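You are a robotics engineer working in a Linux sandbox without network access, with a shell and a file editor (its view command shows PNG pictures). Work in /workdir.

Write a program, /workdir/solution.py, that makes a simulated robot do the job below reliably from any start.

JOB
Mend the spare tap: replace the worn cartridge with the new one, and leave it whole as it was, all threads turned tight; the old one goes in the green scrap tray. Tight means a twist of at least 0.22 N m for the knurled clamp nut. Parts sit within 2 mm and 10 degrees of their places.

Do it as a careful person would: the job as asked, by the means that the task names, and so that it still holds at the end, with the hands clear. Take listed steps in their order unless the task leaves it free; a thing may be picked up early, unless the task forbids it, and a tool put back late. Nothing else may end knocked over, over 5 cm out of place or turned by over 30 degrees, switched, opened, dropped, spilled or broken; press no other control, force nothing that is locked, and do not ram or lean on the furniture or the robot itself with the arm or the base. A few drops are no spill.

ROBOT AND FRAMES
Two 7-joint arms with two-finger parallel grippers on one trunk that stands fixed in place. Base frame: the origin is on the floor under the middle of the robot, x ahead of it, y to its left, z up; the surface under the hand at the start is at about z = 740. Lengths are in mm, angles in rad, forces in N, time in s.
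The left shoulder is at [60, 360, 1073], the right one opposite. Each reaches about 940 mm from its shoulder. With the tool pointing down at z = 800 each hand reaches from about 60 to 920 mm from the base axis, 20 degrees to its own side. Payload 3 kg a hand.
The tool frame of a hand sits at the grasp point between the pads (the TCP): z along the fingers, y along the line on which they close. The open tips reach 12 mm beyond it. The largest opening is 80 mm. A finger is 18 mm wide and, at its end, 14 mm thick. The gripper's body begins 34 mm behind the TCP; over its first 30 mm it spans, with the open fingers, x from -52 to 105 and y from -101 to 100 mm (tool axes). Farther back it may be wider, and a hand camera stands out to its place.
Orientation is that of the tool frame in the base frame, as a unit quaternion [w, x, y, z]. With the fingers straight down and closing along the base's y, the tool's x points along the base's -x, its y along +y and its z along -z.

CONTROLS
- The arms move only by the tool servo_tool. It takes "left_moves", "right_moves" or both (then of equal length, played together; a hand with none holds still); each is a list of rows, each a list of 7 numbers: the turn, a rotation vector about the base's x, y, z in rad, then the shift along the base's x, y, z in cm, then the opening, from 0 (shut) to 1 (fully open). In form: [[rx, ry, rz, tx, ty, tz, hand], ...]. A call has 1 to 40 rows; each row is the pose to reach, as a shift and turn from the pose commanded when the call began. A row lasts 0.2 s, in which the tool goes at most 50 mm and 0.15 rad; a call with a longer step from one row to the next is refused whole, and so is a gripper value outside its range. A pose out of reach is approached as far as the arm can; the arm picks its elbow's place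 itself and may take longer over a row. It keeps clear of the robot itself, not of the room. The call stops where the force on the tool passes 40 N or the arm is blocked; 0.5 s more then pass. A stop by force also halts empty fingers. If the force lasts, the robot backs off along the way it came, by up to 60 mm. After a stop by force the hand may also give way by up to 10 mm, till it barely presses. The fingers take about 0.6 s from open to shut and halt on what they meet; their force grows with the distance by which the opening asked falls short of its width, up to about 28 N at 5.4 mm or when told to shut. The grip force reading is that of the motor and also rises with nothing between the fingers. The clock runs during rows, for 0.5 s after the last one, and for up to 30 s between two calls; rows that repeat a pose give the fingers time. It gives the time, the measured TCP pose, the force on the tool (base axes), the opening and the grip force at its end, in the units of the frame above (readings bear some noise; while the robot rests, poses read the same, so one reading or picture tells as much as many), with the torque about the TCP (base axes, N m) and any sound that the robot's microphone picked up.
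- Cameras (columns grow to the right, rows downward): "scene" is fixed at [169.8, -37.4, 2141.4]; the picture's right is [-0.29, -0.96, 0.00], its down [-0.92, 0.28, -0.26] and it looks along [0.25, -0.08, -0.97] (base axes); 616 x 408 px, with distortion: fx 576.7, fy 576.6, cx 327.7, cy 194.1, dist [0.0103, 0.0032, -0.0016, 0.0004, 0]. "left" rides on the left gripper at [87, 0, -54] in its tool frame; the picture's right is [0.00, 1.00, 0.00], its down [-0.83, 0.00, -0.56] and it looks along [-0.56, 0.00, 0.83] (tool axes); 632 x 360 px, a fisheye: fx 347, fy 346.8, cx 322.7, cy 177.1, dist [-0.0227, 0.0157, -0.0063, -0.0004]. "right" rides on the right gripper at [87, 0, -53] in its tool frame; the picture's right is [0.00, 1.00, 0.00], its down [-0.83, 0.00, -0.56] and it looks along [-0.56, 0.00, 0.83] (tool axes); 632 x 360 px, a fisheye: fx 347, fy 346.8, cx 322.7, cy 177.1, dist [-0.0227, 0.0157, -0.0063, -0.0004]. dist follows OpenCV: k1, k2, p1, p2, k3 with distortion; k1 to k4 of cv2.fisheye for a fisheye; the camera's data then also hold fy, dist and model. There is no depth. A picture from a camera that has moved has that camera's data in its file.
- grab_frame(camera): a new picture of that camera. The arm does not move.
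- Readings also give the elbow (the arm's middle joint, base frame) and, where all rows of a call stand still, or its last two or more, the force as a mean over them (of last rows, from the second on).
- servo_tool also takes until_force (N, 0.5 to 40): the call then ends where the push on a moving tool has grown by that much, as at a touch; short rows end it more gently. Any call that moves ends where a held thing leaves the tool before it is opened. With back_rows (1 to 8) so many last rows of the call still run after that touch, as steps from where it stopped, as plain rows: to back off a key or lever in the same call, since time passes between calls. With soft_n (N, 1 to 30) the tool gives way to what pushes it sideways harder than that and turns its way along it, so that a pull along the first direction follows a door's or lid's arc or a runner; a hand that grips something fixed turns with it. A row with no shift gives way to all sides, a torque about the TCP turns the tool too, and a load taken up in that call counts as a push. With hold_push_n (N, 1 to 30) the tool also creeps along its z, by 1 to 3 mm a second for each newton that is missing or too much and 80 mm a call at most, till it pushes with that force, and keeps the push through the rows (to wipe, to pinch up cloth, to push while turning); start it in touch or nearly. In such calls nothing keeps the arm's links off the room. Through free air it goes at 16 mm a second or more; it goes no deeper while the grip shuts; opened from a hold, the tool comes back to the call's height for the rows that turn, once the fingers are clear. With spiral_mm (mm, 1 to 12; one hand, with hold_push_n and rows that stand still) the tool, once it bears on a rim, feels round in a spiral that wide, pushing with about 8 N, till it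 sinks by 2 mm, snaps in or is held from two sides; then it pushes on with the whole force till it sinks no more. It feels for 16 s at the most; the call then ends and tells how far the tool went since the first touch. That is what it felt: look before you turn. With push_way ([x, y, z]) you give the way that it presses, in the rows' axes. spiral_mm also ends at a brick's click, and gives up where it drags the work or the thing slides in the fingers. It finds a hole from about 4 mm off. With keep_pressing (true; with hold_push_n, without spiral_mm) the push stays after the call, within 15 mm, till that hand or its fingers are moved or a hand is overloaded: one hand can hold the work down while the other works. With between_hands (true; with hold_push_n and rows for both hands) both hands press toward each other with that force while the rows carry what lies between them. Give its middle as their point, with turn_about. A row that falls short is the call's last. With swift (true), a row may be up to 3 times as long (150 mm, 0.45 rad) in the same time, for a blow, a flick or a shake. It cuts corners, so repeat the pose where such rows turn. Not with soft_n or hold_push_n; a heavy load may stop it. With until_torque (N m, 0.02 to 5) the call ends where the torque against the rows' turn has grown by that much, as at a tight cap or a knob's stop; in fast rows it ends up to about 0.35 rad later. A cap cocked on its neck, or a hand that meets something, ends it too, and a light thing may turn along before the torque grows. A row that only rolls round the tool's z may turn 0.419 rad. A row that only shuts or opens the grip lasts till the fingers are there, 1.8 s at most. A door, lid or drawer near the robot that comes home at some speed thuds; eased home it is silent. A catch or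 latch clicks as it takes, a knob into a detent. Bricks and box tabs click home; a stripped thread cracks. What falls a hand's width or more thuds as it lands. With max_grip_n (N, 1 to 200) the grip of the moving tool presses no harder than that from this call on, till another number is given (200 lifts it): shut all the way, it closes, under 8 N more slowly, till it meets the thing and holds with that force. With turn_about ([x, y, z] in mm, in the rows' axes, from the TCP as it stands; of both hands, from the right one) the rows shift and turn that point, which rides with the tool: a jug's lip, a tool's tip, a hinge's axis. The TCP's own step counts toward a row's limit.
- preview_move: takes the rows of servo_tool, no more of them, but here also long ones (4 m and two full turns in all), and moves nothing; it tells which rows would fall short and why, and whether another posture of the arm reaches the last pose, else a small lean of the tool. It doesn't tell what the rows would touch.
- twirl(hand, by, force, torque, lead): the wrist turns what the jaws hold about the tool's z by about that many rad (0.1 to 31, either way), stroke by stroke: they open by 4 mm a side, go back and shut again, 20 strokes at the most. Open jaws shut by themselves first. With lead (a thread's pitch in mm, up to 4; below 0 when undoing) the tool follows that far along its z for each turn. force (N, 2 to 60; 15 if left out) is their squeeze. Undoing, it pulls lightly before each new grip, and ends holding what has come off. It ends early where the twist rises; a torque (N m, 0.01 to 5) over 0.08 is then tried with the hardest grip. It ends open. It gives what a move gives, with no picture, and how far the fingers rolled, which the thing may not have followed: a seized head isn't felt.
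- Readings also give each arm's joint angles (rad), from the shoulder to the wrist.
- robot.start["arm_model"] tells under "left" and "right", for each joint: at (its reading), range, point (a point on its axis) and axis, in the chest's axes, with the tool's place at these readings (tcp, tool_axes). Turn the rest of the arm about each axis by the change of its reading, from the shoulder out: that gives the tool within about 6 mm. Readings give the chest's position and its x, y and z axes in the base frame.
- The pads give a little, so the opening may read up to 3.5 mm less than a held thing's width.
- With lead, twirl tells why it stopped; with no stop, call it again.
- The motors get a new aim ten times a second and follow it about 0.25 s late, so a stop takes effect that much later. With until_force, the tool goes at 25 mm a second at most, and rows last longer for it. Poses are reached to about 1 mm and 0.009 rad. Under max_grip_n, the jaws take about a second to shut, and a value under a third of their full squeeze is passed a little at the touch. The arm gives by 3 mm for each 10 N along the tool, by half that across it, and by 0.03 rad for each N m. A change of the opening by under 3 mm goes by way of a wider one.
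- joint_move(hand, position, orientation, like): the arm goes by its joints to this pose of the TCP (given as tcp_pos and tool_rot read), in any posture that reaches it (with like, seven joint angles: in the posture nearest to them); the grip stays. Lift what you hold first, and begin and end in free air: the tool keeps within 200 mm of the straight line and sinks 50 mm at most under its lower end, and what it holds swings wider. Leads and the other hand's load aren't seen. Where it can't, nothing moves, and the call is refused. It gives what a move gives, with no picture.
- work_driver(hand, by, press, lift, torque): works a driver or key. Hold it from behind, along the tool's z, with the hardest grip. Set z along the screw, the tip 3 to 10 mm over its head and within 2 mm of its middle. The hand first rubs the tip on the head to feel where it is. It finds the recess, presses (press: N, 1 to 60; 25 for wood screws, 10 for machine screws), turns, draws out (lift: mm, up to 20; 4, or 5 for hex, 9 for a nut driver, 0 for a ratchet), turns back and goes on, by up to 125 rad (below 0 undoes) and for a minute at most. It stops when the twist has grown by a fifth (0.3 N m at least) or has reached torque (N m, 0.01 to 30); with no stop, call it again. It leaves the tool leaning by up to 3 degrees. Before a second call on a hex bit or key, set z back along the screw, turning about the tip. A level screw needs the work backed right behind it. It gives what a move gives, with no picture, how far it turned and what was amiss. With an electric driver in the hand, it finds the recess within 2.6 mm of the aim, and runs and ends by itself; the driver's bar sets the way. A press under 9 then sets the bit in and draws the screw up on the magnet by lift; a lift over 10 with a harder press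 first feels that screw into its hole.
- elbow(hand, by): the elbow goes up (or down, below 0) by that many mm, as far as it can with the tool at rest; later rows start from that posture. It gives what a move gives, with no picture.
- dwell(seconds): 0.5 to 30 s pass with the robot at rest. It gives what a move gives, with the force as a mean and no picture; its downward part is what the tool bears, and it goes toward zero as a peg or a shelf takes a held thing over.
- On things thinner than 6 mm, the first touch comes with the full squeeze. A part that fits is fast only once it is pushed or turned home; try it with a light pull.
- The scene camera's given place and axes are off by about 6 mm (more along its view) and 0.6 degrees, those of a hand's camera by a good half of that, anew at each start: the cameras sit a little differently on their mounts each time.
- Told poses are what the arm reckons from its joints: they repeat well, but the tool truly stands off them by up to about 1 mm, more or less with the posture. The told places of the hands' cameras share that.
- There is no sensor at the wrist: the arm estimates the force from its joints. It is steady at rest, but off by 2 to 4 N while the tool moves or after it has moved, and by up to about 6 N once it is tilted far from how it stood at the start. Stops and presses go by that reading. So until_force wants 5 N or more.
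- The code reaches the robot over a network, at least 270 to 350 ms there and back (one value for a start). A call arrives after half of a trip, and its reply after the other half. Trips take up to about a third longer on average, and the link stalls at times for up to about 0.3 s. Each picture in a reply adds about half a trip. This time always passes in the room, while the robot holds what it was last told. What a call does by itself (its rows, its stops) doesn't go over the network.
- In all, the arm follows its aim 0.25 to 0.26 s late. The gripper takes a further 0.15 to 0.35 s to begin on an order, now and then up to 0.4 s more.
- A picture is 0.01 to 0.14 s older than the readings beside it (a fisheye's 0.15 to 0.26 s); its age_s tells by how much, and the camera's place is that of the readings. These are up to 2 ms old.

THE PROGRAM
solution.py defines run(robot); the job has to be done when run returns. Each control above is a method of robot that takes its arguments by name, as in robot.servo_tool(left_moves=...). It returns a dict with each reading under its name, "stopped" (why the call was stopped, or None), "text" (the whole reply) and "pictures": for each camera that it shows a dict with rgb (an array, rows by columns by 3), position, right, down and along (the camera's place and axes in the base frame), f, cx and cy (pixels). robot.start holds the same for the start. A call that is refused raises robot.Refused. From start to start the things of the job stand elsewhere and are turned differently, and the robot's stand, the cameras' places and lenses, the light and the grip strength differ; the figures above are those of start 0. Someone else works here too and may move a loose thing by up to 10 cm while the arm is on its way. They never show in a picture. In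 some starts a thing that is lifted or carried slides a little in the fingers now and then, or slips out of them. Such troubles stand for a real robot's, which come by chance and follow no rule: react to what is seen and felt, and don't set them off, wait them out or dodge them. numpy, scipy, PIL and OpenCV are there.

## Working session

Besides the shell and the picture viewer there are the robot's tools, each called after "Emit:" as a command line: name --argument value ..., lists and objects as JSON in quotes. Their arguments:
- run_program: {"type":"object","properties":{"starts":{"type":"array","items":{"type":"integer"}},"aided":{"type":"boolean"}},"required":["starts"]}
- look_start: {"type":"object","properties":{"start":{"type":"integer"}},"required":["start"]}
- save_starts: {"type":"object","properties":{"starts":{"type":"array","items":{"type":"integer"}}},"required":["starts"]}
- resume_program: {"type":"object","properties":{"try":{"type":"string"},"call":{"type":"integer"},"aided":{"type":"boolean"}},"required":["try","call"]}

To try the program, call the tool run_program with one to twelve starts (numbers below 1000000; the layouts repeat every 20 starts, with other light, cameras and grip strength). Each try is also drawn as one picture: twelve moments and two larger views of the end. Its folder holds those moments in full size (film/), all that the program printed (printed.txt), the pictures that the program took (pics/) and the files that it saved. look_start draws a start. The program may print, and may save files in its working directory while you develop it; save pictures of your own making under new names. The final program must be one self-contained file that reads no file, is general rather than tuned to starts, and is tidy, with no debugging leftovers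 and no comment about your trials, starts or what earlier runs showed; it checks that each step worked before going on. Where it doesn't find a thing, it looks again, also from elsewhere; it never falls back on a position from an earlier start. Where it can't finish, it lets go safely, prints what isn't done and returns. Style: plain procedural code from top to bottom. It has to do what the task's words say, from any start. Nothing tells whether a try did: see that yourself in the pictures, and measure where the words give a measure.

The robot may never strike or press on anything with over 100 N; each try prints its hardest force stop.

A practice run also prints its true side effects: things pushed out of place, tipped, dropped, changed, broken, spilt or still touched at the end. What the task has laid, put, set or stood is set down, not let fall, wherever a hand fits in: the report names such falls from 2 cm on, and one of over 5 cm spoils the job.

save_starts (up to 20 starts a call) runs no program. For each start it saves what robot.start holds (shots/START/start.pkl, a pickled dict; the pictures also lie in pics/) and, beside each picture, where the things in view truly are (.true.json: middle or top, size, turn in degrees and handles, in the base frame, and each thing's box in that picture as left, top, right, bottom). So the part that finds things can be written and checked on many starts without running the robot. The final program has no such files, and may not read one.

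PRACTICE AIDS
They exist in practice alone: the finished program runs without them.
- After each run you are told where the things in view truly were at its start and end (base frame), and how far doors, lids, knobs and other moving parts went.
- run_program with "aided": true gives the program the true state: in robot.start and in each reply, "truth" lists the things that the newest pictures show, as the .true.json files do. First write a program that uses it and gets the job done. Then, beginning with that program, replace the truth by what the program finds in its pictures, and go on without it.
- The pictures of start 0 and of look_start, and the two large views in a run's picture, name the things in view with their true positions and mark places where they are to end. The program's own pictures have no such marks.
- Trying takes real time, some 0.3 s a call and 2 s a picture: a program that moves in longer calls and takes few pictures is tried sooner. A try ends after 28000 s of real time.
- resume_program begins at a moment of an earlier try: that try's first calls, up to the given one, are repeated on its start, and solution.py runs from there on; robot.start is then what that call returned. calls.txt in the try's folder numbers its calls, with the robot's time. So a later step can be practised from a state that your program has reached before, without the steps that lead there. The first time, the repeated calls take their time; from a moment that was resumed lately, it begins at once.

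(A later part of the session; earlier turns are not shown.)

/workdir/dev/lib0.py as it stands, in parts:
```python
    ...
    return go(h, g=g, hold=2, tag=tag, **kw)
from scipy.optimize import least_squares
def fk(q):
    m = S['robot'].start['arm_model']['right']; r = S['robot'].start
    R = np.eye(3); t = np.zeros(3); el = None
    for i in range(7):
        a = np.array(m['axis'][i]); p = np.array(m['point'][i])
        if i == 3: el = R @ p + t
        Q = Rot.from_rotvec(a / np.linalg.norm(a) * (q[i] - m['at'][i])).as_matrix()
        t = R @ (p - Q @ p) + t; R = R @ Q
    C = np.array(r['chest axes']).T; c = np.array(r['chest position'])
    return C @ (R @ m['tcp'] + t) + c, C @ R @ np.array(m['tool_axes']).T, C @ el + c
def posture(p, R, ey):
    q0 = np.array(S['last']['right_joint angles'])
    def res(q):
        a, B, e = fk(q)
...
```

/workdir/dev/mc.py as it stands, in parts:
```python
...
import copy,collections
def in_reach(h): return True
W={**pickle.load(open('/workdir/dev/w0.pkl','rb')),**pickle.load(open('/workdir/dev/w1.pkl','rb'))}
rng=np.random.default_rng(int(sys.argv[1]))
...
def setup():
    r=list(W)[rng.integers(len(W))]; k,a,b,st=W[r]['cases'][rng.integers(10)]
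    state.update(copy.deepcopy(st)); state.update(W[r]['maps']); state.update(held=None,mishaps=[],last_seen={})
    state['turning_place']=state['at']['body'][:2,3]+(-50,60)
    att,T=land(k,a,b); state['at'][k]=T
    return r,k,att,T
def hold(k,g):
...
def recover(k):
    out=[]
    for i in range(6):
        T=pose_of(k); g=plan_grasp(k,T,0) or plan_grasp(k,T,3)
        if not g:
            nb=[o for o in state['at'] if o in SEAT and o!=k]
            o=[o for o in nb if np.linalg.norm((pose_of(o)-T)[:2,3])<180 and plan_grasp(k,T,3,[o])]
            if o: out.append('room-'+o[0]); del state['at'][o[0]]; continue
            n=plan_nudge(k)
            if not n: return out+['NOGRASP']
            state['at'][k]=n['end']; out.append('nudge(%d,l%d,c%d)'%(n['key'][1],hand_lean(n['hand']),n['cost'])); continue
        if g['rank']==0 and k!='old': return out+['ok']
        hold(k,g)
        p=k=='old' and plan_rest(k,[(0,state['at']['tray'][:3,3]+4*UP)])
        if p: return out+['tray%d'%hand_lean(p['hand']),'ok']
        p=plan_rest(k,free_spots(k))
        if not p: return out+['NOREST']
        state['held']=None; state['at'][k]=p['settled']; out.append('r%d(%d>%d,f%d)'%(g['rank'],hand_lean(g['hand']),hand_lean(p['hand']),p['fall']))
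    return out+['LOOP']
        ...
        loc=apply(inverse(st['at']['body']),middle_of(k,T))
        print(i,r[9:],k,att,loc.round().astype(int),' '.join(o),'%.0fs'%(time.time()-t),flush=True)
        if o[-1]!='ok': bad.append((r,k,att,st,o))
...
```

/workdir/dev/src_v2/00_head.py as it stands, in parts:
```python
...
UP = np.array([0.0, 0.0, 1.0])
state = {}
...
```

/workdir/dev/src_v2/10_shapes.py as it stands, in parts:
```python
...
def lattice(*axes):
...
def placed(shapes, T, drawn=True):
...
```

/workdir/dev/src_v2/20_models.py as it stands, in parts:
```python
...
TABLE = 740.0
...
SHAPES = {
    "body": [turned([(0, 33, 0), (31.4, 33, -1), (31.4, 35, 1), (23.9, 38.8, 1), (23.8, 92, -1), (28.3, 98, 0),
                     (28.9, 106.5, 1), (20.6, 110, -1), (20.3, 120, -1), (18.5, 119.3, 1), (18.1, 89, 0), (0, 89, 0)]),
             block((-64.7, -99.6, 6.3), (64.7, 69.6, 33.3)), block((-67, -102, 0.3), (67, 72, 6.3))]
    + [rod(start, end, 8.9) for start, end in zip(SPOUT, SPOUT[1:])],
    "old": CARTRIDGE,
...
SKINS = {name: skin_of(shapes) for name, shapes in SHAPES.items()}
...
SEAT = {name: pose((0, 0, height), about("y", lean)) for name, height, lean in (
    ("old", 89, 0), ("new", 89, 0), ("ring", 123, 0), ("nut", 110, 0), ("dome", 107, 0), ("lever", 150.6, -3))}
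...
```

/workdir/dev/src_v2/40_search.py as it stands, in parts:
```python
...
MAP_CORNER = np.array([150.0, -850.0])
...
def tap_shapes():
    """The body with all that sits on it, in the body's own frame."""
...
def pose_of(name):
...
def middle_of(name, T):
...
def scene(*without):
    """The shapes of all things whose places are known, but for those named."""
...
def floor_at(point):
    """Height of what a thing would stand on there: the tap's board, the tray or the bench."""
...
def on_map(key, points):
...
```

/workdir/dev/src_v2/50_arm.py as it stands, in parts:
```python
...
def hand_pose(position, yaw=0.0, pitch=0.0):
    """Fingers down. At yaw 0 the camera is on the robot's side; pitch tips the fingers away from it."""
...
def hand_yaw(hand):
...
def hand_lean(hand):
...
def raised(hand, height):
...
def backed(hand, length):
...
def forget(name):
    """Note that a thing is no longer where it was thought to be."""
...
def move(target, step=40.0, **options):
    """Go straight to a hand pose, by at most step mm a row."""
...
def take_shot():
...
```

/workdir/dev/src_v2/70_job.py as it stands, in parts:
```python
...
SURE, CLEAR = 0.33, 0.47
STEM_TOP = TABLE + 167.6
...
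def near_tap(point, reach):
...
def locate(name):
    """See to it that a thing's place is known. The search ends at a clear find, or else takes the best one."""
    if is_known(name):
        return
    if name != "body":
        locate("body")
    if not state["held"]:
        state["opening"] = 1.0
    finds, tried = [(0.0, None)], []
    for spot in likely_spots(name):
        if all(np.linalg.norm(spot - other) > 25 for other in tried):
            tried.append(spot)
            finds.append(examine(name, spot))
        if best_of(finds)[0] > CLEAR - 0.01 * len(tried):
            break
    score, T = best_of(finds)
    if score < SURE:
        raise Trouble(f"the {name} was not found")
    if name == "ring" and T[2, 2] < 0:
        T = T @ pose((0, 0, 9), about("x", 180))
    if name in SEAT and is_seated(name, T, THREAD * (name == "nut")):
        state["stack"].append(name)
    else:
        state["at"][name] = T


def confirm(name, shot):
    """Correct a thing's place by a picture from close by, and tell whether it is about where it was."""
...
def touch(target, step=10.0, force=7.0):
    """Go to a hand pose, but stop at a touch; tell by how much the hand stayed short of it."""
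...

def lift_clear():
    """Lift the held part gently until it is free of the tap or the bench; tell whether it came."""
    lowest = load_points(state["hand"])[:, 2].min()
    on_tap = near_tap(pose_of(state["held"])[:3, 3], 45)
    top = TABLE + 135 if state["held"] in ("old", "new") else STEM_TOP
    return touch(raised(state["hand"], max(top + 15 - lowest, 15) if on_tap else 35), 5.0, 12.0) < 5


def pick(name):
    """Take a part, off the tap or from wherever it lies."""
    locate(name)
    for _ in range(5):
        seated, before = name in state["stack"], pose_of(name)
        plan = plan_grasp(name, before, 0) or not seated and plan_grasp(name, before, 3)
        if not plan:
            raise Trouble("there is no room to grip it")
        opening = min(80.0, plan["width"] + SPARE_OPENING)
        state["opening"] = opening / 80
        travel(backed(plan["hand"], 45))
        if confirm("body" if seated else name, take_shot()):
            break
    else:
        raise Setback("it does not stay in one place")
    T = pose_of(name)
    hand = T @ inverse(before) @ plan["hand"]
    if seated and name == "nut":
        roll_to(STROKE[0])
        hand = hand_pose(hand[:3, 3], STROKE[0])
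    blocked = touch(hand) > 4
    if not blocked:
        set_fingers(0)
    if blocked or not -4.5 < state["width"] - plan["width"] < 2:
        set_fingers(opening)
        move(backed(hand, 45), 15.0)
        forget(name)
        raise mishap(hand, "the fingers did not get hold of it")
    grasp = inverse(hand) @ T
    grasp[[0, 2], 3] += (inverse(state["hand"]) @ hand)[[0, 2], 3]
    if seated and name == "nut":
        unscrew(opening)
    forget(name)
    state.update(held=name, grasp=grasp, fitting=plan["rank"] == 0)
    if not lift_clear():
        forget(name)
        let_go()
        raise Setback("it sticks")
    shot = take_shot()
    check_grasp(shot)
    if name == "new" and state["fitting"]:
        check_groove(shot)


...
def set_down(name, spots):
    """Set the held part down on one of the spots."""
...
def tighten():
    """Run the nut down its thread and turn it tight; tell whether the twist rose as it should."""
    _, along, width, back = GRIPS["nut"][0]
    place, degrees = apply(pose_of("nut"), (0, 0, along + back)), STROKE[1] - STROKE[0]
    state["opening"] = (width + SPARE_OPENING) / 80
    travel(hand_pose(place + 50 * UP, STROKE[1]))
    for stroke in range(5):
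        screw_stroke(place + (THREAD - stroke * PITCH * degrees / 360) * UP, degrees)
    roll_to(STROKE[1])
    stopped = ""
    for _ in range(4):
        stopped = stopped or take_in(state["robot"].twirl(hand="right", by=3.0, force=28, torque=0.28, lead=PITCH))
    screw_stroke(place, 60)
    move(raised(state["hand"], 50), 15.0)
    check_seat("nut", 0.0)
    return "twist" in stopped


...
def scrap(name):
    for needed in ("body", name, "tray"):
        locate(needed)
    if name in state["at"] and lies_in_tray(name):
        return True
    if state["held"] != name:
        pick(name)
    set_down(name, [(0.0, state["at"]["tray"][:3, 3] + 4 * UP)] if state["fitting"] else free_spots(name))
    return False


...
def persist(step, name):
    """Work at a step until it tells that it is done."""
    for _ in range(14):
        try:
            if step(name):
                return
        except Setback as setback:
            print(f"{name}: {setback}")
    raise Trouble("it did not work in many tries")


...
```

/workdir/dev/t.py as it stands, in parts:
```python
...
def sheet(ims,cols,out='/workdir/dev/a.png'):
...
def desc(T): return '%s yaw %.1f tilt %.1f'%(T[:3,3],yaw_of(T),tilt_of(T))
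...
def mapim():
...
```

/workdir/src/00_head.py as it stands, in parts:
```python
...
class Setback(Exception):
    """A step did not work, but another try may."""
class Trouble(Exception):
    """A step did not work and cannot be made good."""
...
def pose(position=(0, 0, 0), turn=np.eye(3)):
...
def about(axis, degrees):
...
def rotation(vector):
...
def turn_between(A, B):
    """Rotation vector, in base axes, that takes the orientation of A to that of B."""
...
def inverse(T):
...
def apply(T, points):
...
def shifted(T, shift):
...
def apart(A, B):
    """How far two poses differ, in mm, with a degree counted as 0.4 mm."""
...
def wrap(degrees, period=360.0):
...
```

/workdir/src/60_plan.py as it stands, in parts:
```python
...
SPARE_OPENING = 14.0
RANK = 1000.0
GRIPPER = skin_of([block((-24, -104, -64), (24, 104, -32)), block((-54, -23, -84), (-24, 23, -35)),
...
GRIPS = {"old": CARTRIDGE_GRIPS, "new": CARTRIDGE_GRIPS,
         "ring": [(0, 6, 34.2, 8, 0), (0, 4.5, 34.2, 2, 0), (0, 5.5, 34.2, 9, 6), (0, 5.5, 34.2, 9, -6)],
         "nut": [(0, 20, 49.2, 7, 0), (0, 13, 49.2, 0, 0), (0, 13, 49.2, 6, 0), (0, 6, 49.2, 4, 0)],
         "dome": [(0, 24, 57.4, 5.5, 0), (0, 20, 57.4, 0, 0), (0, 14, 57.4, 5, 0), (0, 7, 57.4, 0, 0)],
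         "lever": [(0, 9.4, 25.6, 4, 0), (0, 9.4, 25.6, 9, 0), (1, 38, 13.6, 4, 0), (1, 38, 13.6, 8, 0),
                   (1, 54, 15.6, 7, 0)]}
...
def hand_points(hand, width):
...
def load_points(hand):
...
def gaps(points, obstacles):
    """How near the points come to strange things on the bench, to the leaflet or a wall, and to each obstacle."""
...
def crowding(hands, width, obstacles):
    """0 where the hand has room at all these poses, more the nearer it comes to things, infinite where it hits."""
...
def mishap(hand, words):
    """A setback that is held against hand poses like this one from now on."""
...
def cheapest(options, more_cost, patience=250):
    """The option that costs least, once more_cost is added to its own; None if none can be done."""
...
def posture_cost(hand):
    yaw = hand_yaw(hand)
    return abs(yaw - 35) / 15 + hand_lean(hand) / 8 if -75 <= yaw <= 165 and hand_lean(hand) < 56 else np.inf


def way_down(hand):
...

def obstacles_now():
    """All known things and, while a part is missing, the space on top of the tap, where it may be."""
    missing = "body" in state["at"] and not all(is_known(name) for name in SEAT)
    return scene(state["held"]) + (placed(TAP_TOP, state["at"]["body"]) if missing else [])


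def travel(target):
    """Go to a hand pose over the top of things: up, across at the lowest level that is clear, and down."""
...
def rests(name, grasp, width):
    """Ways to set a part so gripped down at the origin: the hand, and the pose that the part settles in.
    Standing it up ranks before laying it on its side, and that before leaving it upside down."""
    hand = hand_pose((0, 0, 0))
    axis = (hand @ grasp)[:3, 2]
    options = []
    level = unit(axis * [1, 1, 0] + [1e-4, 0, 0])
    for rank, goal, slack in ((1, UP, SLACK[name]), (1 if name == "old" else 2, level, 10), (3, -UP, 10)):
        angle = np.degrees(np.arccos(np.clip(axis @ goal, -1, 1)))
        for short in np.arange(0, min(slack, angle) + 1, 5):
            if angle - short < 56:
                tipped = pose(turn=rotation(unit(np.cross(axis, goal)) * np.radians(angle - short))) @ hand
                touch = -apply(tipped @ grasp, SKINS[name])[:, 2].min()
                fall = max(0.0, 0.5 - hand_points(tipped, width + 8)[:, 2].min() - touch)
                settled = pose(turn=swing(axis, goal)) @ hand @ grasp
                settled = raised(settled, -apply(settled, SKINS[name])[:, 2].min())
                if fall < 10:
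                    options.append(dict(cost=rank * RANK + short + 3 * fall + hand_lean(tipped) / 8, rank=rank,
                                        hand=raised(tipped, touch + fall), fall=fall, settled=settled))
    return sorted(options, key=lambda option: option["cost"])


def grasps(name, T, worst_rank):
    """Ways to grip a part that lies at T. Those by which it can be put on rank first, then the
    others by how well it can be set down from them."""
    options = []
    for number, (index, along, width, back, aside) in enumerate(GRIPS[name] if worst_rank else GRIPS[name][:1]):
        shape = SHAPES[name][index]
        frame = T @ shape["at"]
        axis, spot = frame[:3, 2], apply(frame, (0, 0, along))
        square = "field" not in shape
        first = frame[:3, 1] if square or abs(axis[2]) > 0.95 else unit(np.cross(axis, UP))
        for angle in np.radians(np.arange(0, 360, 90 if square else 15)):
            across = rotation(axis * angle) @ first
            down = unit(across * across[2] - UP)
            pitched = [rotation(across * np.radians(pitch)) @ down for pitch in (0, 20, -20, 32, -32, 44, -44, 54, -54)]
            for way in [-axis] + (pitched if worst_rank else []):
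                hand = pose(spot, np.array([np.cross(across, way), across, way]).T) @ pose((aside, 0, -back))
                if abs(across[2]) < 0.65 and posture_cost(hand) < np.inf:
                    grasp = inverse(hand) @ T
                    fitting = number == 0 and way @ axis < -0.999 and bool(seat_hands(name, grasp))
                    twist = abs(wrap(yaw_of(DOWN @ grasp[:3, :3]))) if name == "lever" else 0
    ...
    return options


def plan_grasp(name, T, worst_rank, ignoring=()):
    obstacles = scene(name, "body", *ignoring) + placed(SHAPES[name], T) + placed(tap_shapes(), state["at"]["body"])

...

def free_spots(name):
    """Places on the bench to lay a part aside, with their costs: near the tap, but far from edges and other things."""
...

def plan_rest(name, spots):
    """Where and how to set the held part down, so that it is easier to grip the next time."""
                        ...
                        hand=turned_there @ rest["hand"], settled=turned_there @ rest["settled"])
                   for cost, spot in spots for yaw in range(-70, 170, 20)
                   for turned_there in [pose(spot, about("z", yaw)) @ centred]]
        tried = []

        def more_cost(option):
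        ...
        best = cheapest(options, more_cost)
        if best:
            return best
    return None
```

```bash
cd /workdir; cat > dev/why.py <<'E'
import sys; sys.argv=['',0,0]; __name__='x'
exec(open('/workdir/dev/mc.py').read())
bad=pickle.load(open('/workdir/dev/bad1.pkl','rb'))+pickle.load(open('/workdir/dev/bad2.pkl','rb'))
def load(i):
    r,k,att,st,o=bad[i]; state.update(copy.deepcopy(st)); state.update(W[r]['maps']); state.update(held=None,mishaps=[],last_seen={},fitting=False); return r,k,att,o
def labels(k):
    L=['clutter','tall']
    for n in state['at']:
        if n not in(k,'body'): L+=[n]*len(SHAPES[n])
    L+=['self']*len(SHAPES[k])+['neck','board','board']+['spout']*8+[n for n in state['stack'] for _ in SHAPES[n]]
    return L
def why(i):
    r,k,att,o=load(i); T=pose_of(k); obs=scene(k,'body')+placed(SHAPES[k],T)+placed(tap_shapes(),state['at']['body']); L=labels(k); res=[]
    G=grasps(k,T,3)
    for g in G:
        hover=backed(g['hand'],45); out=[]
        for hands in ([g['hand'],backed(g['hand'],22)]+way_down(hover),way_down(g['hand'])):
            pts=np.concatenate([hand_points(h,g['width']+7) for h in hands]); gg=np.r_[gaps(pts,obs),pts[:,2].min()-TABLE]; out.append((gg.min(),(L+['table'])[gg.argmin()]))
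        res.append((out[0][0],out,g))
    res.sort(key=lambda x:-x[0])
    print(i,r[9:],k,att,apply(inverse(state['at']['body']),middle_of(k,T)).round(),o[-1],len(G),'|',' ; '.join('%.0f %s/%.0f %s y%d l%d'%(*x[1][0],*x[1][1],hand_yaw(x[2]['hand']),hand_lean(x[2]['hand'])) for x in res[:2]))
E
python3 - <<'E'
exec(open('/workdir/dev/why.py').read())
ims=[]
for i in range(len(bad)):
    why(i); r,k,att,o=load(i); im=mapim()
    for p in apply(pose_of(k),SKINS[k]): 
        a,b=np.round((p[:2]-MAP_CORNER)/4).astype(int); im[2*(249-a):2*(249-a)+2,2*(319-b):2*(319-b)+2]=(255,0,255)
    im=im[140:440,130:530].copy(); cv2.putText(im,'%d %s'%(i,k),(5,20),0,.6,(255,255,255),2); ims.append(cv2.resize(im,None,fx=.75,fy=.75,interpolation=cv2.INTER_AREA))
sheet(ims,5)
E
```

```text
0 3 new 90 [133.  34.  17.] LOOP 60 | 2 self/2 self y161 l20 ; 2 self/2 self y-18 l0
1 24 lever 90 [ 32. -83.  46.] NOGRASP 168 | -4 board/-4 spout y8 l42 ; -4 spout/-4 spout y-3 l24
2 26 dome 180 [56. 11. 55.] NOGRASP 528 | -4 tall/-4 new y50 l20 ; -5 new/-5 new y50 l20
3 26 lever 180 [ 24. -73.  49.] NOGRASP 358 | -5 tall/-5 spout y71 l30 ; -6 new/-6 new y26 l20
4 29 old 90 [-62.  27.  50.] LOOP 114 | 4 self/4 self y48 l18 ; 4 self/4 self y52 l26
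5 25 lever -90 [ 69. -43.  46.] NOGRASP 168 | -4 old/-4 old y-1 l20 ; -4 old/-4 old y-1 l20
6 27 ring 0 [ 14. -76.  38.] NOGRASP 512 | -5 spout/-6 spout y155 l32 ; -6 spout/-7 spout y65 l0
7 25 lever 90 [  33. -119.   13.] NOGRASP 62 | -1 board/-4 spout y157 l24 ; -5 spout/-6 spout y155 l15
8 29 lever 90 [ -19. -133.   13.] NOGRASP 39 | -3 self/-7 spout y82 l24 ; -6 spout/-7 spout y85 l20
9 20 old 90 [83. 25. 17.] NOGRASP 47 | -11 board/-11 board y104 l21 ; -11 board/-11 board y105 l44
10 28 dome 0 [  -4. -132.   21.] NOGRASP 320 | -4 spout/-4 spout y85 l32 ; -4 spout/-4 spout y70 l32
11 16 lever 90 [79.  6. 46.] NOGRASP 235 | -2 dome/-2 dome y36 l45 ; -2 nut/-2 nut y42 l32
12 25 ring 0 [33. 25. 38.] NOGRASP 512 | -2 old/-5 neck y72 l54 ; -4 old/-4 old y57 l44
13 27 new 90 [-117.   69.   17.] LOOP 33 | 2 self/2 self y-6 l20 ; 2 self/2 self y-6 l20
14 29 lever 0 [  27. -128.    9.] NOGRASP 136 | 2 self/-2 spout y86 l20 ; 2 spout/-3 spout y71 l20
15 27 ring 0 [ 30. -94.  38.] NOGRASP 512 | -3 tall/-4 spout y156 l32 ; -4 spout/-6 spout y-23 l32
16 26 ring 0 [53. 26. 38.] NOGRASP 512 | -4 new/-4 new y-17 l20 ; -4 new/-4 new y-17 l20
17 16 lever 90 [  -6. -111.   13.] NOGRASP 39 | -6 spout/-6 spout y89 l0 ; -6 spout/-6 spout y89 l20
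18 21 nut 0 [  15. -130.   26.] NOGRASP 240 | -5 spout/-5 spout y-56 l32 ; -5 spout/-7 spout y123 l20
19 29 lever 90 [  85. -117.   13.] NOGRASP 39 | -5 spout/-6 spout y4 l20 ; -5 tall/-7 spout y4 l20
20 24 new 90 [148.  77.  17.] NOGRASP 31 | -6 tall/-6 tall y52 l15 ; -7 tall/-7 tall y55 l24
21 27 lever 90 [-26. -66.  46.] NOGRASP 269 | -6 spout/-8 spout y54 l30 ; -6 spout/-8 spout y48 l35
22 29 lever 90 [ 22. -62.  46.] NOGRASP 235 | -4 spout/-6 spout y143 l32 ; -4 neck/-4 neck y-36 l30
23 29 new 90 [61. 67. 50.] LOOP 204 | 2 self/0 self y-36 l30 ; -0 tall/-0 tall y143 l30
24 28 nut 90 [60. -2. 58.] NOGRASP 268 | -3 tall/-3 tall y-70 l15 ; -4 tall/-3 tall y109 l15
```

View /workdir/dev/a.png

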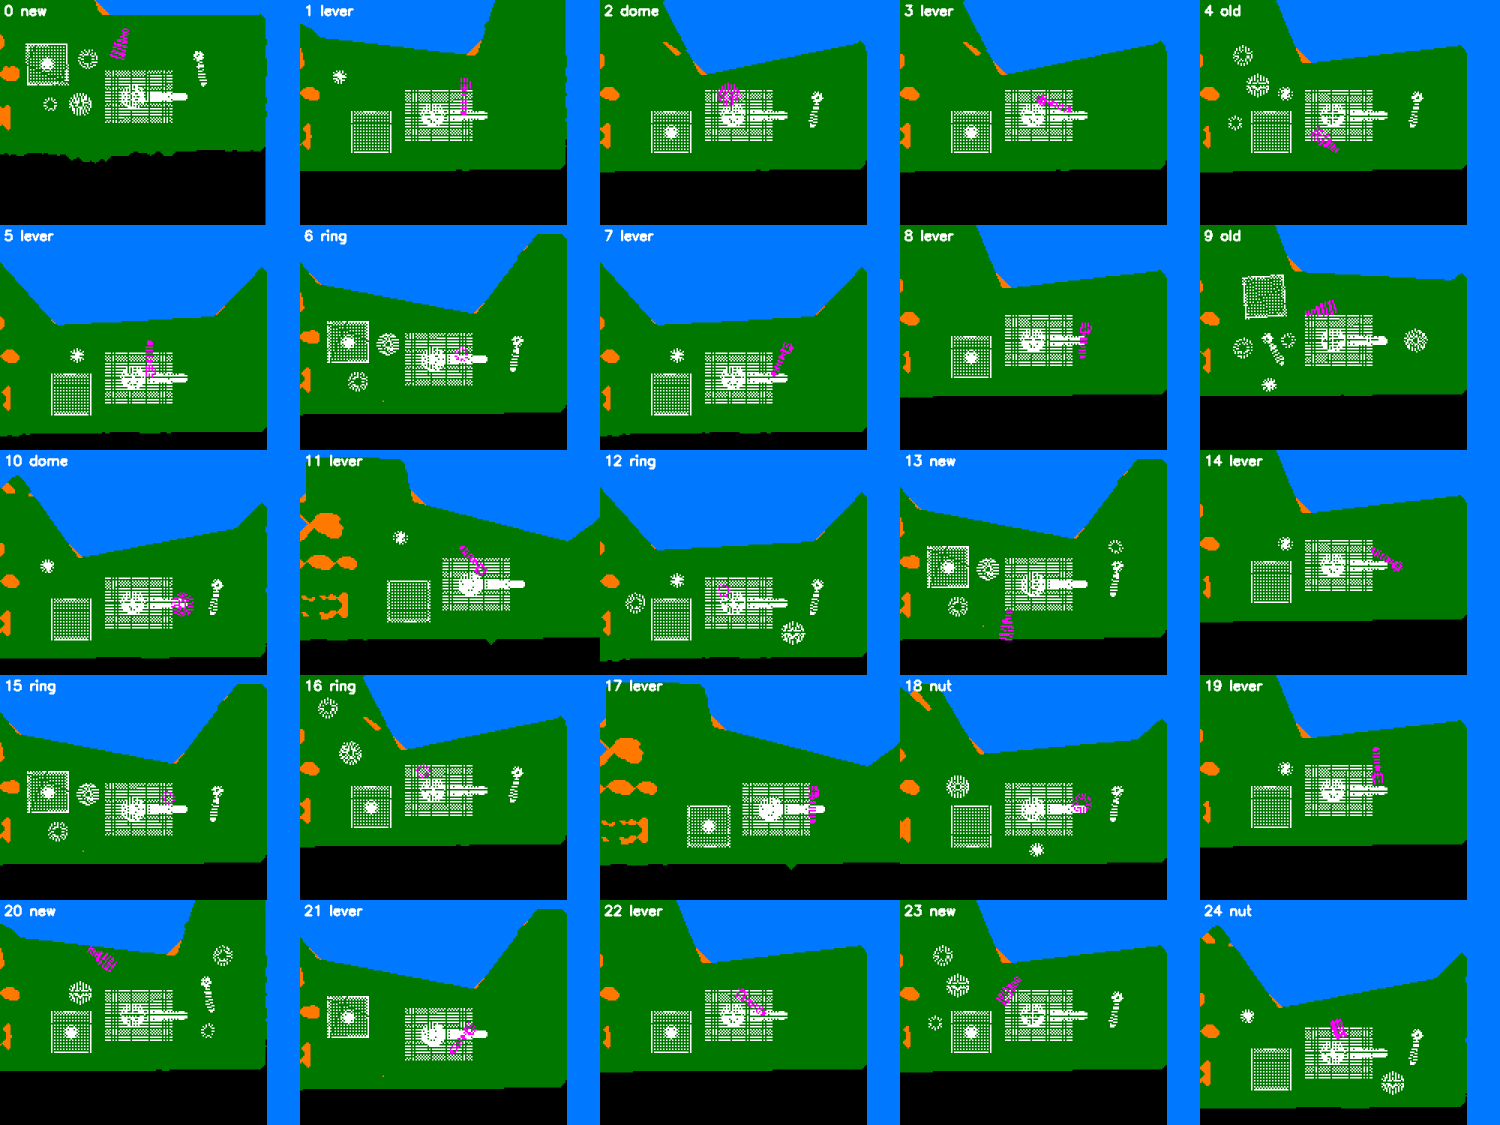

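```bash
cd /workdir; python3 - <<'E'
exec(open('/workdir/dev/why.py').read())
for i in (0,13,4):
    r,k,att,o=load(i); T=pose_of(k); g=plan_grasp(k,T,3); print(i,k,'rank',g['rank'],hand_yaw(g['hand']),hand_lean(g['hand'])); hold(k,g)
    R=rests(k,state['grasp'],state['width']); print([(x['rank'],round(x['cost']),round(hand_lean(x['hand'])),round(x['fall'])) for x in R])
    if k=='old':
        for x in R[:1]:
            for yaw in range(-70,170,40):
                h=pose(state['at']['tray'][:3,3]+4*UP,about('z',yaw))@pose(-apply(x['settled'],SKINS[k].mean(0))*[1,1,0])@x['hand']
                gg=gaps(np.concatenate([hand_points(q,state['width']+8) for q in way_down(h)]),scene(k)); print(yaw,gg.argmin(),gg.min().round(1),len(gg),list(state['at']))
        continue
    p=plan_rest(k,free_spots(k)); state['held']=None; state['at'][k]=p['settled']; print(desc(p['settled']),state['at']['body'][:3,3])
    G=grasps(k,p['settled'],1); print(len(G),[(round(hand_yaw(x['hand'])),round(hand_lean(x['hand'])),x['width']) for x in G])
E
```

```text
0 new rank 2 -18.486199030592246 0.002562345262532517
[(2, 2000, 0, 0)]
[ 561.86 -403.01  757.03] yaw 81.9 tilt 90.0 [ 610.01 -186.76  740.  ]
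9 [(30, 32, 24.2), (30, 44, 24.2), (26, 35, 24.2), (24, 46, 24.2), (30, 32, 24.2), (30, 44, 24.2), (34, 35, 24.2), (36, 46, 24.2), (30, 44, 34.2)]
13 new rank 2 -6.6883360931848586 0.002562345262532517
[(2, 2000, 0, 0)]
[ 421.81 -363.44  756.91] yaw 100.6 tilt 90.0 [ 509.96 -187.19  740.  ]
9 [(27, 28, 10), (24, 37, 10), (30, 32, 24.2), (30, 44, 24.2), (26, 35, 24.2), (30, 32, 24.2), (30, 44, 24.2), (34, 35, 24.2), (30, 44, 34.2)]
4 old rank 1 48.83578995909525 18.12483123688233
[(1, 1000, 0, 0)]
-70 18 -0.1 29 ['body', 'tray', 'new', 'lever', 'dome', 'nut', 'ring']
-30 20 -0.4 29 ['body', 'tray', 'new', 'lever', 'dome', 'nut', 'ring']
10 20 -0.6 29 ['body', 'tray', 'new', 'lever', 'dome', 'nut', 'ring']
50 20 -0.6 29 ['body', 'tray', 'new', 'lever', 'dome', 'nut', 'ring']
90 23 -2.3 29 ['body', 'tray', 'new', 'lever', 'dome', 'nut', 'ring']
130 16 -0.6 29 ['body', 'tray', 'new', 'lever', 'dome', 'nut', 'ring']
```

```bash
cd /workdir; python3 - <<'E'
p='src/60_plan.py'; s=open(p).read()
old=s[s.index('def plan_grasp'):s.index('def free_spots')]
new='''def passes(name, poses, obstacles):
    """Whether a part gets from the first of these poses through the others without running into things."""
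    skin = apply(poses[0], SKINS[name])
    sides = SKINS[name][skin[:, 2] > skin[:, 2].min() + 3]
    first, later = (gaps(np.concatenate([apply(T, sides) for T in some]), obstacles)[1:] for some in (poses[:1], poses[1:]))
    return np.all(later > np.minimum(first, 0) - 1.5)


def plan_grasp(name, T, worst_rank, ignoring=()):
    """How to grip a part that lies at T, and from how far back to come to it."""
    others = scene(name, "body", *ignoring) + placed(tap_shapes(), state["at"]["body"])
    obstacles = others + placed(SHAPES[name], T)

    def more_cost(option):
        hand = option["hand"]
        hands = way_in(hand, option["back"])
        if near_tap(T[:3, 3], 25):
            return crowding(hands + way_down(hand), option["opening"], obstacles)
        cost = crowding(hands, option["opening"], obstacles)
        return cost if cost < np.inf and passes(name, [step @ inverse(hand) @ T for step in hands], others) else np.inf

    return cheapest([dict(option, cost=option["cost"] + cost, opening=option["width"] + spare, back=back)
                     for option in grasps(name, T, worst_rank) for spare, back, cost in
                     ((SPARE_OPENING, 45, 0), (SPARE_OPENING, 90, 15), (7, 45, 30), (7, 90, 45))], more_cost)


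def plan_nudge(name):
    """How to bring a part into the open with the shut fingers: by a push from the side or, if it is
    flat or rolls, by pressing on its top."""
    T, others = pose_of(name), scene(name)
    skin, middle = apply(T, SKINS[name]), middle_of(name, T)
    low, high = skin[:, 2].min(), skin[:, 2].max()
    rolls = name != "lever" and abs(T[2, 2]) < 0.3
    options, outcomes = [], {}
    for heading, length in itertools.product(range(0, 360, 15), (25, 50, 80, 120)):
        way = about("z", heading)[:, 0]
        end = shifted(T, length * way)
        fall = low - floor_at(middle_of(name, end))
        if (not passes(name, [shifted(T, step * way) for step in range(0, length + 1, 8)], others)
                or middle_of(name, end)[0] < state["front"] + 30):
            continue
        behind = 21 - ((skin - middle) @ way)[np.abs((skin - middle) @ np.cross(UP, way)) < 17].min()
        starts = [(middle - behind * way, 0.75 * low + 0.25 * high, 0)]
        if name == "ring" and not rolls or rolls and abs(way @ T[:3, 2]) < 0.3:
            starts.append((middle, high, 20))
        for (spot, height, cost), yaw, pitch in itertools.product(starts, range(-75, 166, 15), (0, 25, -25, 40, 55, 68)):
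            hand = backed(hand_pose((*spot[:2], height + 9 * abs(np.sin(np.radians(pitch)))), yaw, pitch), 12)
            options.append(dict(cost=cost + posture_cost(hand) + length / 5 + abs(wrap(yaw - heading, 90)) / 3 + fall,
                                hand=hand, shift=(length + 8) * way, end=raised(end, -fall), key=(heading, length)))

    def more_cost(option):
        hand, shift = option["hand"], option["shift"]
        swept = [shifted(hand, share * shift) for share in (0.25, 0.5, 0.75)]
        cost = crowding(way_in(hand, 70) + swept + way_in(shifted(hand, shift), 70), 0, others)
        if cost < np.inf:
            cost += crowding(way_in(raised(hand, 1), 70), 0, placed(SHAPES[name], T)) / 10
        if cost < np.inf and option["key"] not in outcomes:
            outcomes[option["key"]] = plan_grasp(name, option["end"], 3)
        return cost + (0 if outcomes.get(option["key"]) else RANK - np.linalg.norm(shift))

    return cheapest(options, more_cost, 10000)


'''
s=s.replace(old,new)
s=s.replace('''def obstacles_now''','''def way_in(hand, back):
    """The poses on the way to a hand pose, the last first: down to a place so far behind it, then along the fingers."""
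    return [backed(hand, length) for length in np.arange(0, back - 10, 15)] + way_down(backed(hand, back))


def obstacles_now''')
s=s.replace("hand_lean(hand) < 56 else","hand_lean(hand) < STEEPEST else").replace("angle - short < 56","angle - short < 56").replace("RANK = 1000.0","STEEPEST = 70.0\nRANK = 1000.0")
s=s.replace("""            pitched = [rotation(across * np.radians(pitch)) @ down for pitch in (0, 20, -20, 32, -32, 44, -44, 54, -54)]
""","""            pitched = [rotation(across * np.radians(pitch)) @ down
                       for pitch in (0, 20, -20, 32, -32, 44, -44, 54, -54, 66, -66)]
""")
s=s.replace("abs(yaw - 35) / 15 + hand_lean(hand) / 8 if","abs(yaw - 35) / 15 + hand_lean(hand) / 8 if")
old=s[s.index('        tried = []\n'):s.index('        if best:\n')]
new='''        failed = []

        def more_cost(option):
            T = option["settled"]
            cost = crowding(way_down(option["hand"]), width + 8, obstacles)
            if cost == np.inf or not passes(name, [raised(T, 200), T], obstacles):
                return np.inf
            if name == "old" or len(failed) < 60 and all(apart(T, other) > 30 for other in failed):
                if name == "old" or plan_grasp(name, T, rest["rank"] - 1):
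                    return cost
                failed.append(T)
            return cost + RANK

        best = cheapest(options, more_cost, 2500)
'''
s=s.replace(old,new)
s=s.replace('''def plan_rest(name, spots):''','''def tray_spots():
    return [(np.linalg.norm(offset), apply(state["at"]["tray"], offset)) for offset in lattice([-10, 0, 10], [-10, 0, 10], [4])]


def plan_rest(name, spots):''')
open(p,'w').write(s)
p='dev/mc.py'; s=open(p).read()
s=s.replace("[(0,state['at']['tray'][:3,3]+4*UP)]","tray_spots()")
s=s.replace("    att,T=land","    state['front']=0\n    att,T=land")
open(p,'w').write(s)
E
grep -n "to_edge" src/*.py; python3 - <<'E'
exec(open('/workdir/dev/why.py').read())
load(13); m=state['to_edge']; print(m.min(),m.max(),[(x,round(float(on_map('to_edge',np.array([[x,-100.]]))[0])),round(float(on_map('to_tall',np.array([[x,-100.]]))[0]))) for x in range(300,800,40)])
E
```

```text
src/40_search.py:185:    for key, blocked in (("to_clutter", bench & ~bare), ("to_edge", ~bench & ~tall), ("to_tall", tall)):
src/60_plan.py:271:    to_edge = on_map("to_edge", spots)
src/60_plan.py:272:    costs = (np.linalg.norm(spots - state["at"]["body"][:3, 3], axis=1) / 12 + np.maximum(130 - to_edge, 0) / 3
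src/60_plan.py:274:    return [(costs[i], spots[i]) for i in np.flatnonzero((free > 10) & (to_edge > size + 25))]
-214.0 818.0390234616887 [(300, -64, 360), (340, -24, 321), (380, 16, 282), (420, 56, 242), (460, 96, 203), (500, 136, 164), (540, 176, 125), (580, 216, 85), (620, 256, 46), (660, 296, 8), (700, 336, -30), (740, 376, -69), (780, 416, -108)]
```

```bash
cd /workdir; python3 - <<'E'
p='src/60_plan.py'; s=open(p).read()
s=s.replace('''or middle_of(name, end)[0] < state["front"] + 30):''','''or on_map("to_edge", np.array([middle_of(name, end)]))[0] < min(on_map("to_edge", middle[None])[0], 50)):''')
open(p,'w').write(s)
E
(OMP_NUM_THREADS=1 timeout 2000 python3 dev/mc.py 1 100 > dev/mc1.txt 2>&1 &  OMP_NUM_THREADS=1 timeout 2000 python3 dev/mc.py 2 100 > dev/mc2.txt 2>&1; wait); tail -n1 dev/mc1.txt dev/mc2.txt; cat dev/mc1.txt dev/mc2.txt | awk '!/ ok / || /nudge|room/' | cut -c1-130| head -60
```

```text
==> dev/mc1.txt <==
Counter({'ok': 89, 'NOGRASP': 11})

==> dev/mc2.txt <==
Counter({'ok': 92, 'NOGRASP': 8})
2 28 ring 0 [127 171   4] room-new r1(20>20,f0) ok 2s
10 24 lever 90 [ 32 -83  46] nudge(25,l0,c18) nudge(25,l24,c21) nudge(25,l39,c12) NOGRASP 64s
13 16 new 90 [ 62 190  17] room-dome r1(44>41,f0) ok 1s
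20 26 dome 180 [56 11 55] NOGRASP 11s
25 26 lever 180 [ 24 -73  49] NOGRASP 12s
35 25 lever -90 [ 69 -43  46] NOGRASP 7s
45 27 ring 0 [ 14 -76  38] NOGRASP 31s
47 25 lever 90 [  33 -119   13] NOGRASP 8s
60 29 lever 90 [ -19 -133   13] nudge(25,l24,c9) nudge(25,l24,c14) NOGRASP 28s
67 20 old 90 [83 25 17] nudge(25,l0,c7) NOGRASP 15s
68 3 new 90 [-36 -43  50] nudge(25,l39,c36) r2(30>0,f0) r1(30>55,f1) ok 16s
72 28 dome 0 [  -4 -132   21] NOGRASP 9s
76 3 nut 180 [ 90 -30   0] nudge(80,l24,c36) r3(0>0,f0) r2(44>36,f4) r1(24>40,f8) ok 23s
79 16 lever 90 [79  6 46] nudge(25,l0,c14) nudge(25,l24,c9) NOGRASP 39s
85 25 ring 0 [33 25 38] NOGRASP 21s
96 28 ring 0 [-77 154   8] room-old ok 2s
Counter({'ok': 89, 'NOGRASP': 11})
2 27 ring 0 [ 30 -94  38] NOGRASP 32s
5 26 ring 0 [53 26 38] NOGRASP 26s
17 26 ring 0 [-32 -26  38] nudge(25,l39,c31) r1(32>32,f0) ok 61s
27 23 lever 0 [  63 -132    9] nudge(25,l24,c15) r1(20>20,f0) ok 4s
28 16 lever 90 [  -6 -111   13] NOGRASP 8s
42 3 new 90 [165  69  17] nudge(50,l0,c12) r2(20>20,f0) r1(20>55,f0) ok 8s
44 21 nut 0 [  15 -130   26] NOGRASP 12s
48 29 lever 90 [  85 -117   13] NOGRASP 7s
54 24 new 90 [148  77  17] nudge(25,l0,c7) nudge(80,l0,c48) room-dome r2(20>20,f0) r1(20>54,f0) ok 19s
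67 20 lever -90 [-64  92  13] nudge(25,l24,c14) r1(24>30,f0) ok 4s
69 27 lever 90 [-26 -66  46] nudge(25,l39,c12) NOGRASP 47s
84 29 lever 90 [ 22 -62  46] NOGRASP 10s
92 28 nut 90 [60 -2 58] NOGRASP 11s
Counter({'ok': 92, 'NOGRASP': 8})
```

```bash
cd /workdir; python3 - <<'E'
import pickle,numpy as np
s=pickle.load(open('shots/0/start.pkl','rb'))
m=s['arm_model']['right']
print(m if len(str(m))<1800 else str(m)[:1800])
E
grep -h " y-[4-7][0-9] t0\| y1[4-6][0-9] t0" runs/022_start1/log.txt runs/023_start8/log.txt | sed 's/F\[.*q\[/q[/' | awk 'NR%12==0' | head -12
```

```text
{'at': [0.0178, -0.39095, -0.00471, 2.38936, -0.00279, 1.14092, 0.01414], 'range': [[-2.86234, 2.86234], [-1.72788, 1.72788], [-2.86234, 2.86234], [0.10472, 3.03687], [-2.86234, 2.86234], [-0.57596, 3.12414], [-3.64774, 2.07694]], 'point': [[60.0, -360.0, 0.0], [60.0, -360.0, 0.0], [-60.4, -362.1, 292.2], [15.9, -361.2, 323.6], [399.5, -355.9, 239.4], [399.5, -355.9, 239.4], [487.7, -354.7, 132.6]], 'axis': [[0.0, 0.0, 1.0], [-0.0177, 0.9998, 0.0], [-0.3809, -0.0068, 0.9246], [-0.0133, 0.9999, 0.0018], [0.9098, 0.0129, -0.4148], [-0.0145, 0.9999, -0.0007], [0.0022, -0.0006, -1.0]], 'slides': [False, False, False, False, False, False, False], 'tcp': [487.9, -354.8, 32.6], 'tool_axes': [[-1.0, -0.0004, -0.0022], [-0.0004, 1.0, -0.0006], [0.0022, -0.0006, -1.0]]}
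     t=117 [ 510.1 -187.1  877.4] y145 t0 q[ 0.1  0.2  0.2  2.5 -0.1  0.5 -2.1] el=-324  
     t=148 [ 510.3 -186.9  880.5] y145 t0 q[ 0.1  0.1  0.2  2.5 -0.1  0.5 -2.1] el=-323  
     t=353 [ 510.5 -187.6  880.2] y-56 t0 q[ 0.7  0.1 -0.3  2.5  0.1  0.5  1.3] el=-299  
     t=380 [ 510.  -186.9  878.4] y145 t0 q[ 0.3  0.1  0.1  2.5 -0.   0.5 -2.1] el=-318  
     t=102 [ 459.1 -186.6  922. ] y-55 t0 q[ 0.2 -0.1  0.2  2.6  0.   0.6  1.4] el=-331  
     t=132 [ 459.7 -185.7  878.9] y145 t0 q[ 0.1  0.   0.3  2.6 -0.   0.5 -2.1] el=-326  
     t=162 [ 459.9 -186.   881.1] y-55 t0 q[ 0.2  0.   0.2  2.6 -0.   0.5  1.4] el=-324  
```

```bash
cd /workdir; python3 - <<'E'
p='src/60_plan.py'; s=open(p).read()
s=s.replace("range(-75, 166, 15), (0, 25, -25, 40, 55, 68))","range(-75, 196, 15), (0, 22, -22, -40, -55, -68))")
s=s.replace("-75 <= yaw <= 165 and","-76 < yaw < 200 and")
s=s.replace("for yaw in range(-70, 170, 20)","for yaw in range(-70, 200, 20)")
open(p,'w').write(s)
p='dev/mc.py'; s=open(p).read()
s=s.replace("def in_reach(h): return True\n","""from scipy.optimize import least_squares
AM=pickle.load(open('/workdir/shots/0/start.pkl','rb'))['arm_model']['right']; NPRE=[0]
def fk(q):
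    T=np.eye(4)
    for a,p,x in zip(q-np.array(AM['at']),np.array(AM['point']),np.array(AM['axis'])):
        R=rotation(x*a); T=T@pose(p-R@p,R)
    return pose((0,0,1073))@T@pose(AM['tcp'],np.array(AM['tool_axes']).T)
def ik(h):
    lo,hi=np.array(AM['range']).T; lo=lo.copy(); hi=hi.copy(); lo[2],hi[2]=-.6,.6
    q0=np.array([.3,.2,0,2.4,0,.5,np.clip(.4-np.radians(hand_yaw(h)),-3.5,2)])
    def f(q): T=fk(q); return np.r_[(T[:3,3]-h[:3,3])/100,turn_between(h,T),.001*q[2]]
    r=least_squares(f,q0,bounds=(lo,hi),max_nfev=40); return r.x,np.abs(r.fun[:6]).max()
def in_reach(h): NPRE[0]+=1; return ik(h)[1]<.01
""")
s=s.replace("'%.0fs'%(time.time()-t),flush=True)","'%.0fs'%(time.time()-t),NPRE[0],flush=True); NPRE[0]=0")
open(p,'w').write(s)
E
(OMP_NUM_THREADS=1 timeout 2000 python3 dev/mc.py 1 100 > dev/mc1.txt 2>&1 &  OMP_NUM_THREADS=1 timeout 2000 python3 dev/mc.py 2 100 > dev/mc2.txt 2>&1; wait); tail -n1 dev/mc1.txt dev/mc2.txt; cat dev/mc1.txt dev/mc2.txt | awk '!/ ok / || /nudge|room/' | cut -c1-130| head -60
```

```text
Still running in the background as job /tmp/bash_jobs.1000/bfcd0fd2db81 (pid 5284).
```

```bash
cd /workdir; cp src/70_job.py /tmp/70_new.py; python3 - <<'E'
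p='/tmp/70_new.py'; s=open(p).read()
old=s[s.index('def pick(name):'):s.index('    T = pose_of(name)\n    hand = T @ inverse(before)')]
new='''def nudge(name):
    """Push a part into the open with the shut fingers."""
    plan = plan_nudge(name)
    if not plan:
        raise Trouble("there is no room to grip it")
    state["opening"] = 0.0
    travel(backed(plan["hand"], 70))
    before = pose_of(name)
    if confirm(name, take_shot()):
        hand = shifted(plan["hand"], (middle_of(name, pose_of(name)) - middle_of(name, before)) * [1, 1, 0])
        blocked = touch(backed(hand, 6)) > 3
        if not blocked:
            touch(backed(hand, -3 * plan["on_top"]), 2.0, 5.0)
            blocked = touch(shifted(state["hand"], plan["shift"]), 5.0, 15.0) > np.linalg.norm(plan["shift"]) / 2
        move(backed(state["hand"], 70), 15.0)
        forget(name)
        if blocked:
            raise mishap(plan["hand"], "it does not let itself be pushed")


def make_room(name):
    """Clear the way to a part that cannot be gripped: take up a neighbour, or else push the part itself."""
    T = pose_of(name)
    for other in SEAT:
        if other != name and other in state["at"] and np.linalg.norm((pose_of(other) - T)[:2, 3]) < 180:
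            if plan_grasp(name, T, 3, other) and plan_grasp(other, pose_of(other), 3):
                return pick(other)
    if name in state["stack"]:
        raise Trouble("there is no room to grip it")
    nudge(name)


def pick(name):
    """Take a part, off the tap or from wherever it lies."""
    if state["held"]:
        spots = free_spots(state["held"])
        set_down(state["held"], [(cost + max(0.0, 170 - np.linalg.norm(spot[:2] - pose_of(name)[:2, 3])), spot)
                                 for cost, spot in spots])
    for part in SEAT:
        locate(part)
    for _ in range(5):
        seated, before = name in state["stack"], pose_of(name)
        plan = plan_grasp(name, before, 0) or not seated and plan_grasp(name, before, 3)
        if not plan:
            make_room(name)
            raise Setback("there was no room to grip it")
        opening = min(80.0, plan["opening"])
        state["opening"] = opening / 80
        travel(backed(plan["hand"], plan["back"]))
        if confirm("body" if seated else name, take_shot()):
            break
    else:
        raise Setback("it does not stay in one place")
'''
s=s.replace(old,new)
s=s.replace('''        move(backed(hand, 45), 15.0)
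        forget(name)''','''        move(backed(hand, plan["back"]), 15.0)
        forget(name)''')
s=s.replace('''    if not lift_clear():
        forget(name)''','''    if not lift_clear(0 if near_tap(T[:3, 3], 25) else plan["back"]):
        forget(name)''')
old=s[s.index('def lift_clear():'):s.index('def nudge(name):')]
new='''def lift_clear(back=0):
    """Gently draw the held part back by so much, or else lift it off the tap; tell whether it came."""
    top = TABLE + 135 if state["held"] in ("old", "new") else STEM_TOP
    height = max(top + 15 - load_points(state["hand"])[:, 2].min(), 15)
    return touch(backed(state["hand"], back) if back else raised(state["hand"], height), 5.0, 12.0) < 5


'''
s=s.replace(old,new)
s=s.replace('''    set_down(name, [(0.0, state["at"]["tray"][:3, 3] + 4 * UP)] if state["fitting"] else free_spots(name))
''','''    set_down(name, tray_spots() + [(cost + RANK, spot) for cost, spot in free_spots(name)])
''')
s=s.replace("    _, along, width, back = GRIPS","    _, along, width, back, _ = GRIPS")
s=s.replace("    for _ in range(14):\n        try:","    for _ in range(24):\n        try:")
s=s.replace('''        if all(np.linalg.norm(spot - other) > 25 for other in tried):
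''','''        if all(np.linalg.norm(spot - other) > 25 for other in tried) and (name == "body" or near_tap(spot, 480)):
''')
s=s.replace('''> CLEAR - 0.01 * len(tried):''','''> CLEAR - 0.08 * (name == "old") - 0.01 * len(tried):''')
open(p,'w').write(s)
E
sleep 200; tail -n1 dev/mc1.txt dev/mc2.txt
```

```text
==> dev/mc1.txt <==
Counter({'ok': 91, 'NOGRASP': 9})

==> dev/mc2.txt <==
Counter({'ok': 93, 'NOGRASP': 7})
```

```bash
cd /workdir; cp /tmp/70_new.py src/70_job.py; cat dev/mc1.txt dev/mc2.txt | awk '!/ ok / || /nudge|room/' | cut -c1-130; cat dev/mc1.txt dev/mc2.txt | awk '{print $NF}' | sort -n | tail -8 | xargs
```

```text
2 28 ring 0 [127 171   4] room-new r1(20>20,f0) ok 3s 6
13 16 new 90 [ 62 190  17] room-dome r1(44>41,f0) ok 2s 8
20 26 dome 180 [56 11 55] nudge(25,l54,c21) NOGRASP 32s 2
25 26 lever 180 [ 24 -73  49] NOGRASP 13s 0
35 25 lever -90 [ 69 -43  46] NOGRASP 8s 0
45 27 ring 0 [ 14 -76  38] NOGRASP 34s 0
47 25 lever 90 [  33 -119   13] NOGRASP 9s 0
60 29 lever 90 [ -19 -133   13] nudge(25,l21,c9) nudge(25,l21,c21) NOGRASP 32s 3
67 20 old 90 [83 25 17] nudge(50,l54,c46) tray20 ok 11s 7
68 3 new 90 [-36 -43  50] nudge(25,l21,c40) r2(30>0,f0) r1(20>55,f0) ok 33s 92
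72 28 dome 0 [  -4 -132   21] NOGRASP 10s 0
79 16 lever 90 [79  6 46] nudge(50,l54,c24) nudge(25,l54,c18) NOGRASP 51s 3
85 25 ring 0 [33 25 38] NOGRASP 24s 0
96 28 ring 0 [-77 154   8] room-old ok 3s 0
Counter({'ok': 91, 'NOGRASP': 9})
2 27 ring 0 [ 30 -94  38] NOGRASP 32s 0
5 26 ring 0 [53 26 38] nudge(25,l54,c46) r1(44>43,f0) ok 37s 17
17 26 ring 0 [-32 -26  38] nudge(25,l68,c42) r1(32>27,f0) ok 75s 102
28 16 lever 90 [  -6 -111   13] NOGRASP 9s 0
42 3 new 90 [165  69  17] nudge(50,l0,c13) r2(15>0,f0) r1(24>55,f0) ok 13s 36
44 21 nut 0 [  15 -130   26] NOGRASP 12s 0
48 29 lever 90 [  85 -117   13] NOGRASP 7s 0
54 24 new 90 [148  77  17] nudge(25,l0,c7) nudge(80,l0,c48) room-dome r2(20>20,f0) r1(20>54,f0) ok 18s 25
67 20 lever -90 [-64  92  13] nudge(25,l21,c14) r1(24>30,f0) ok 4s 10
69 27 lever 90 [-26 -66  46] nudge(50,l68,c33) NOGRASP 58s 6
84 29 lever 90 [ 22 -62  46] NOGRASP 12s 0
92 28 nut 90 [60 -2 58] NOGRASP 12s 0
Counter({'ok': 93, 'NOGRASP': 7})
99 102 102 132 167 207 208 467
```

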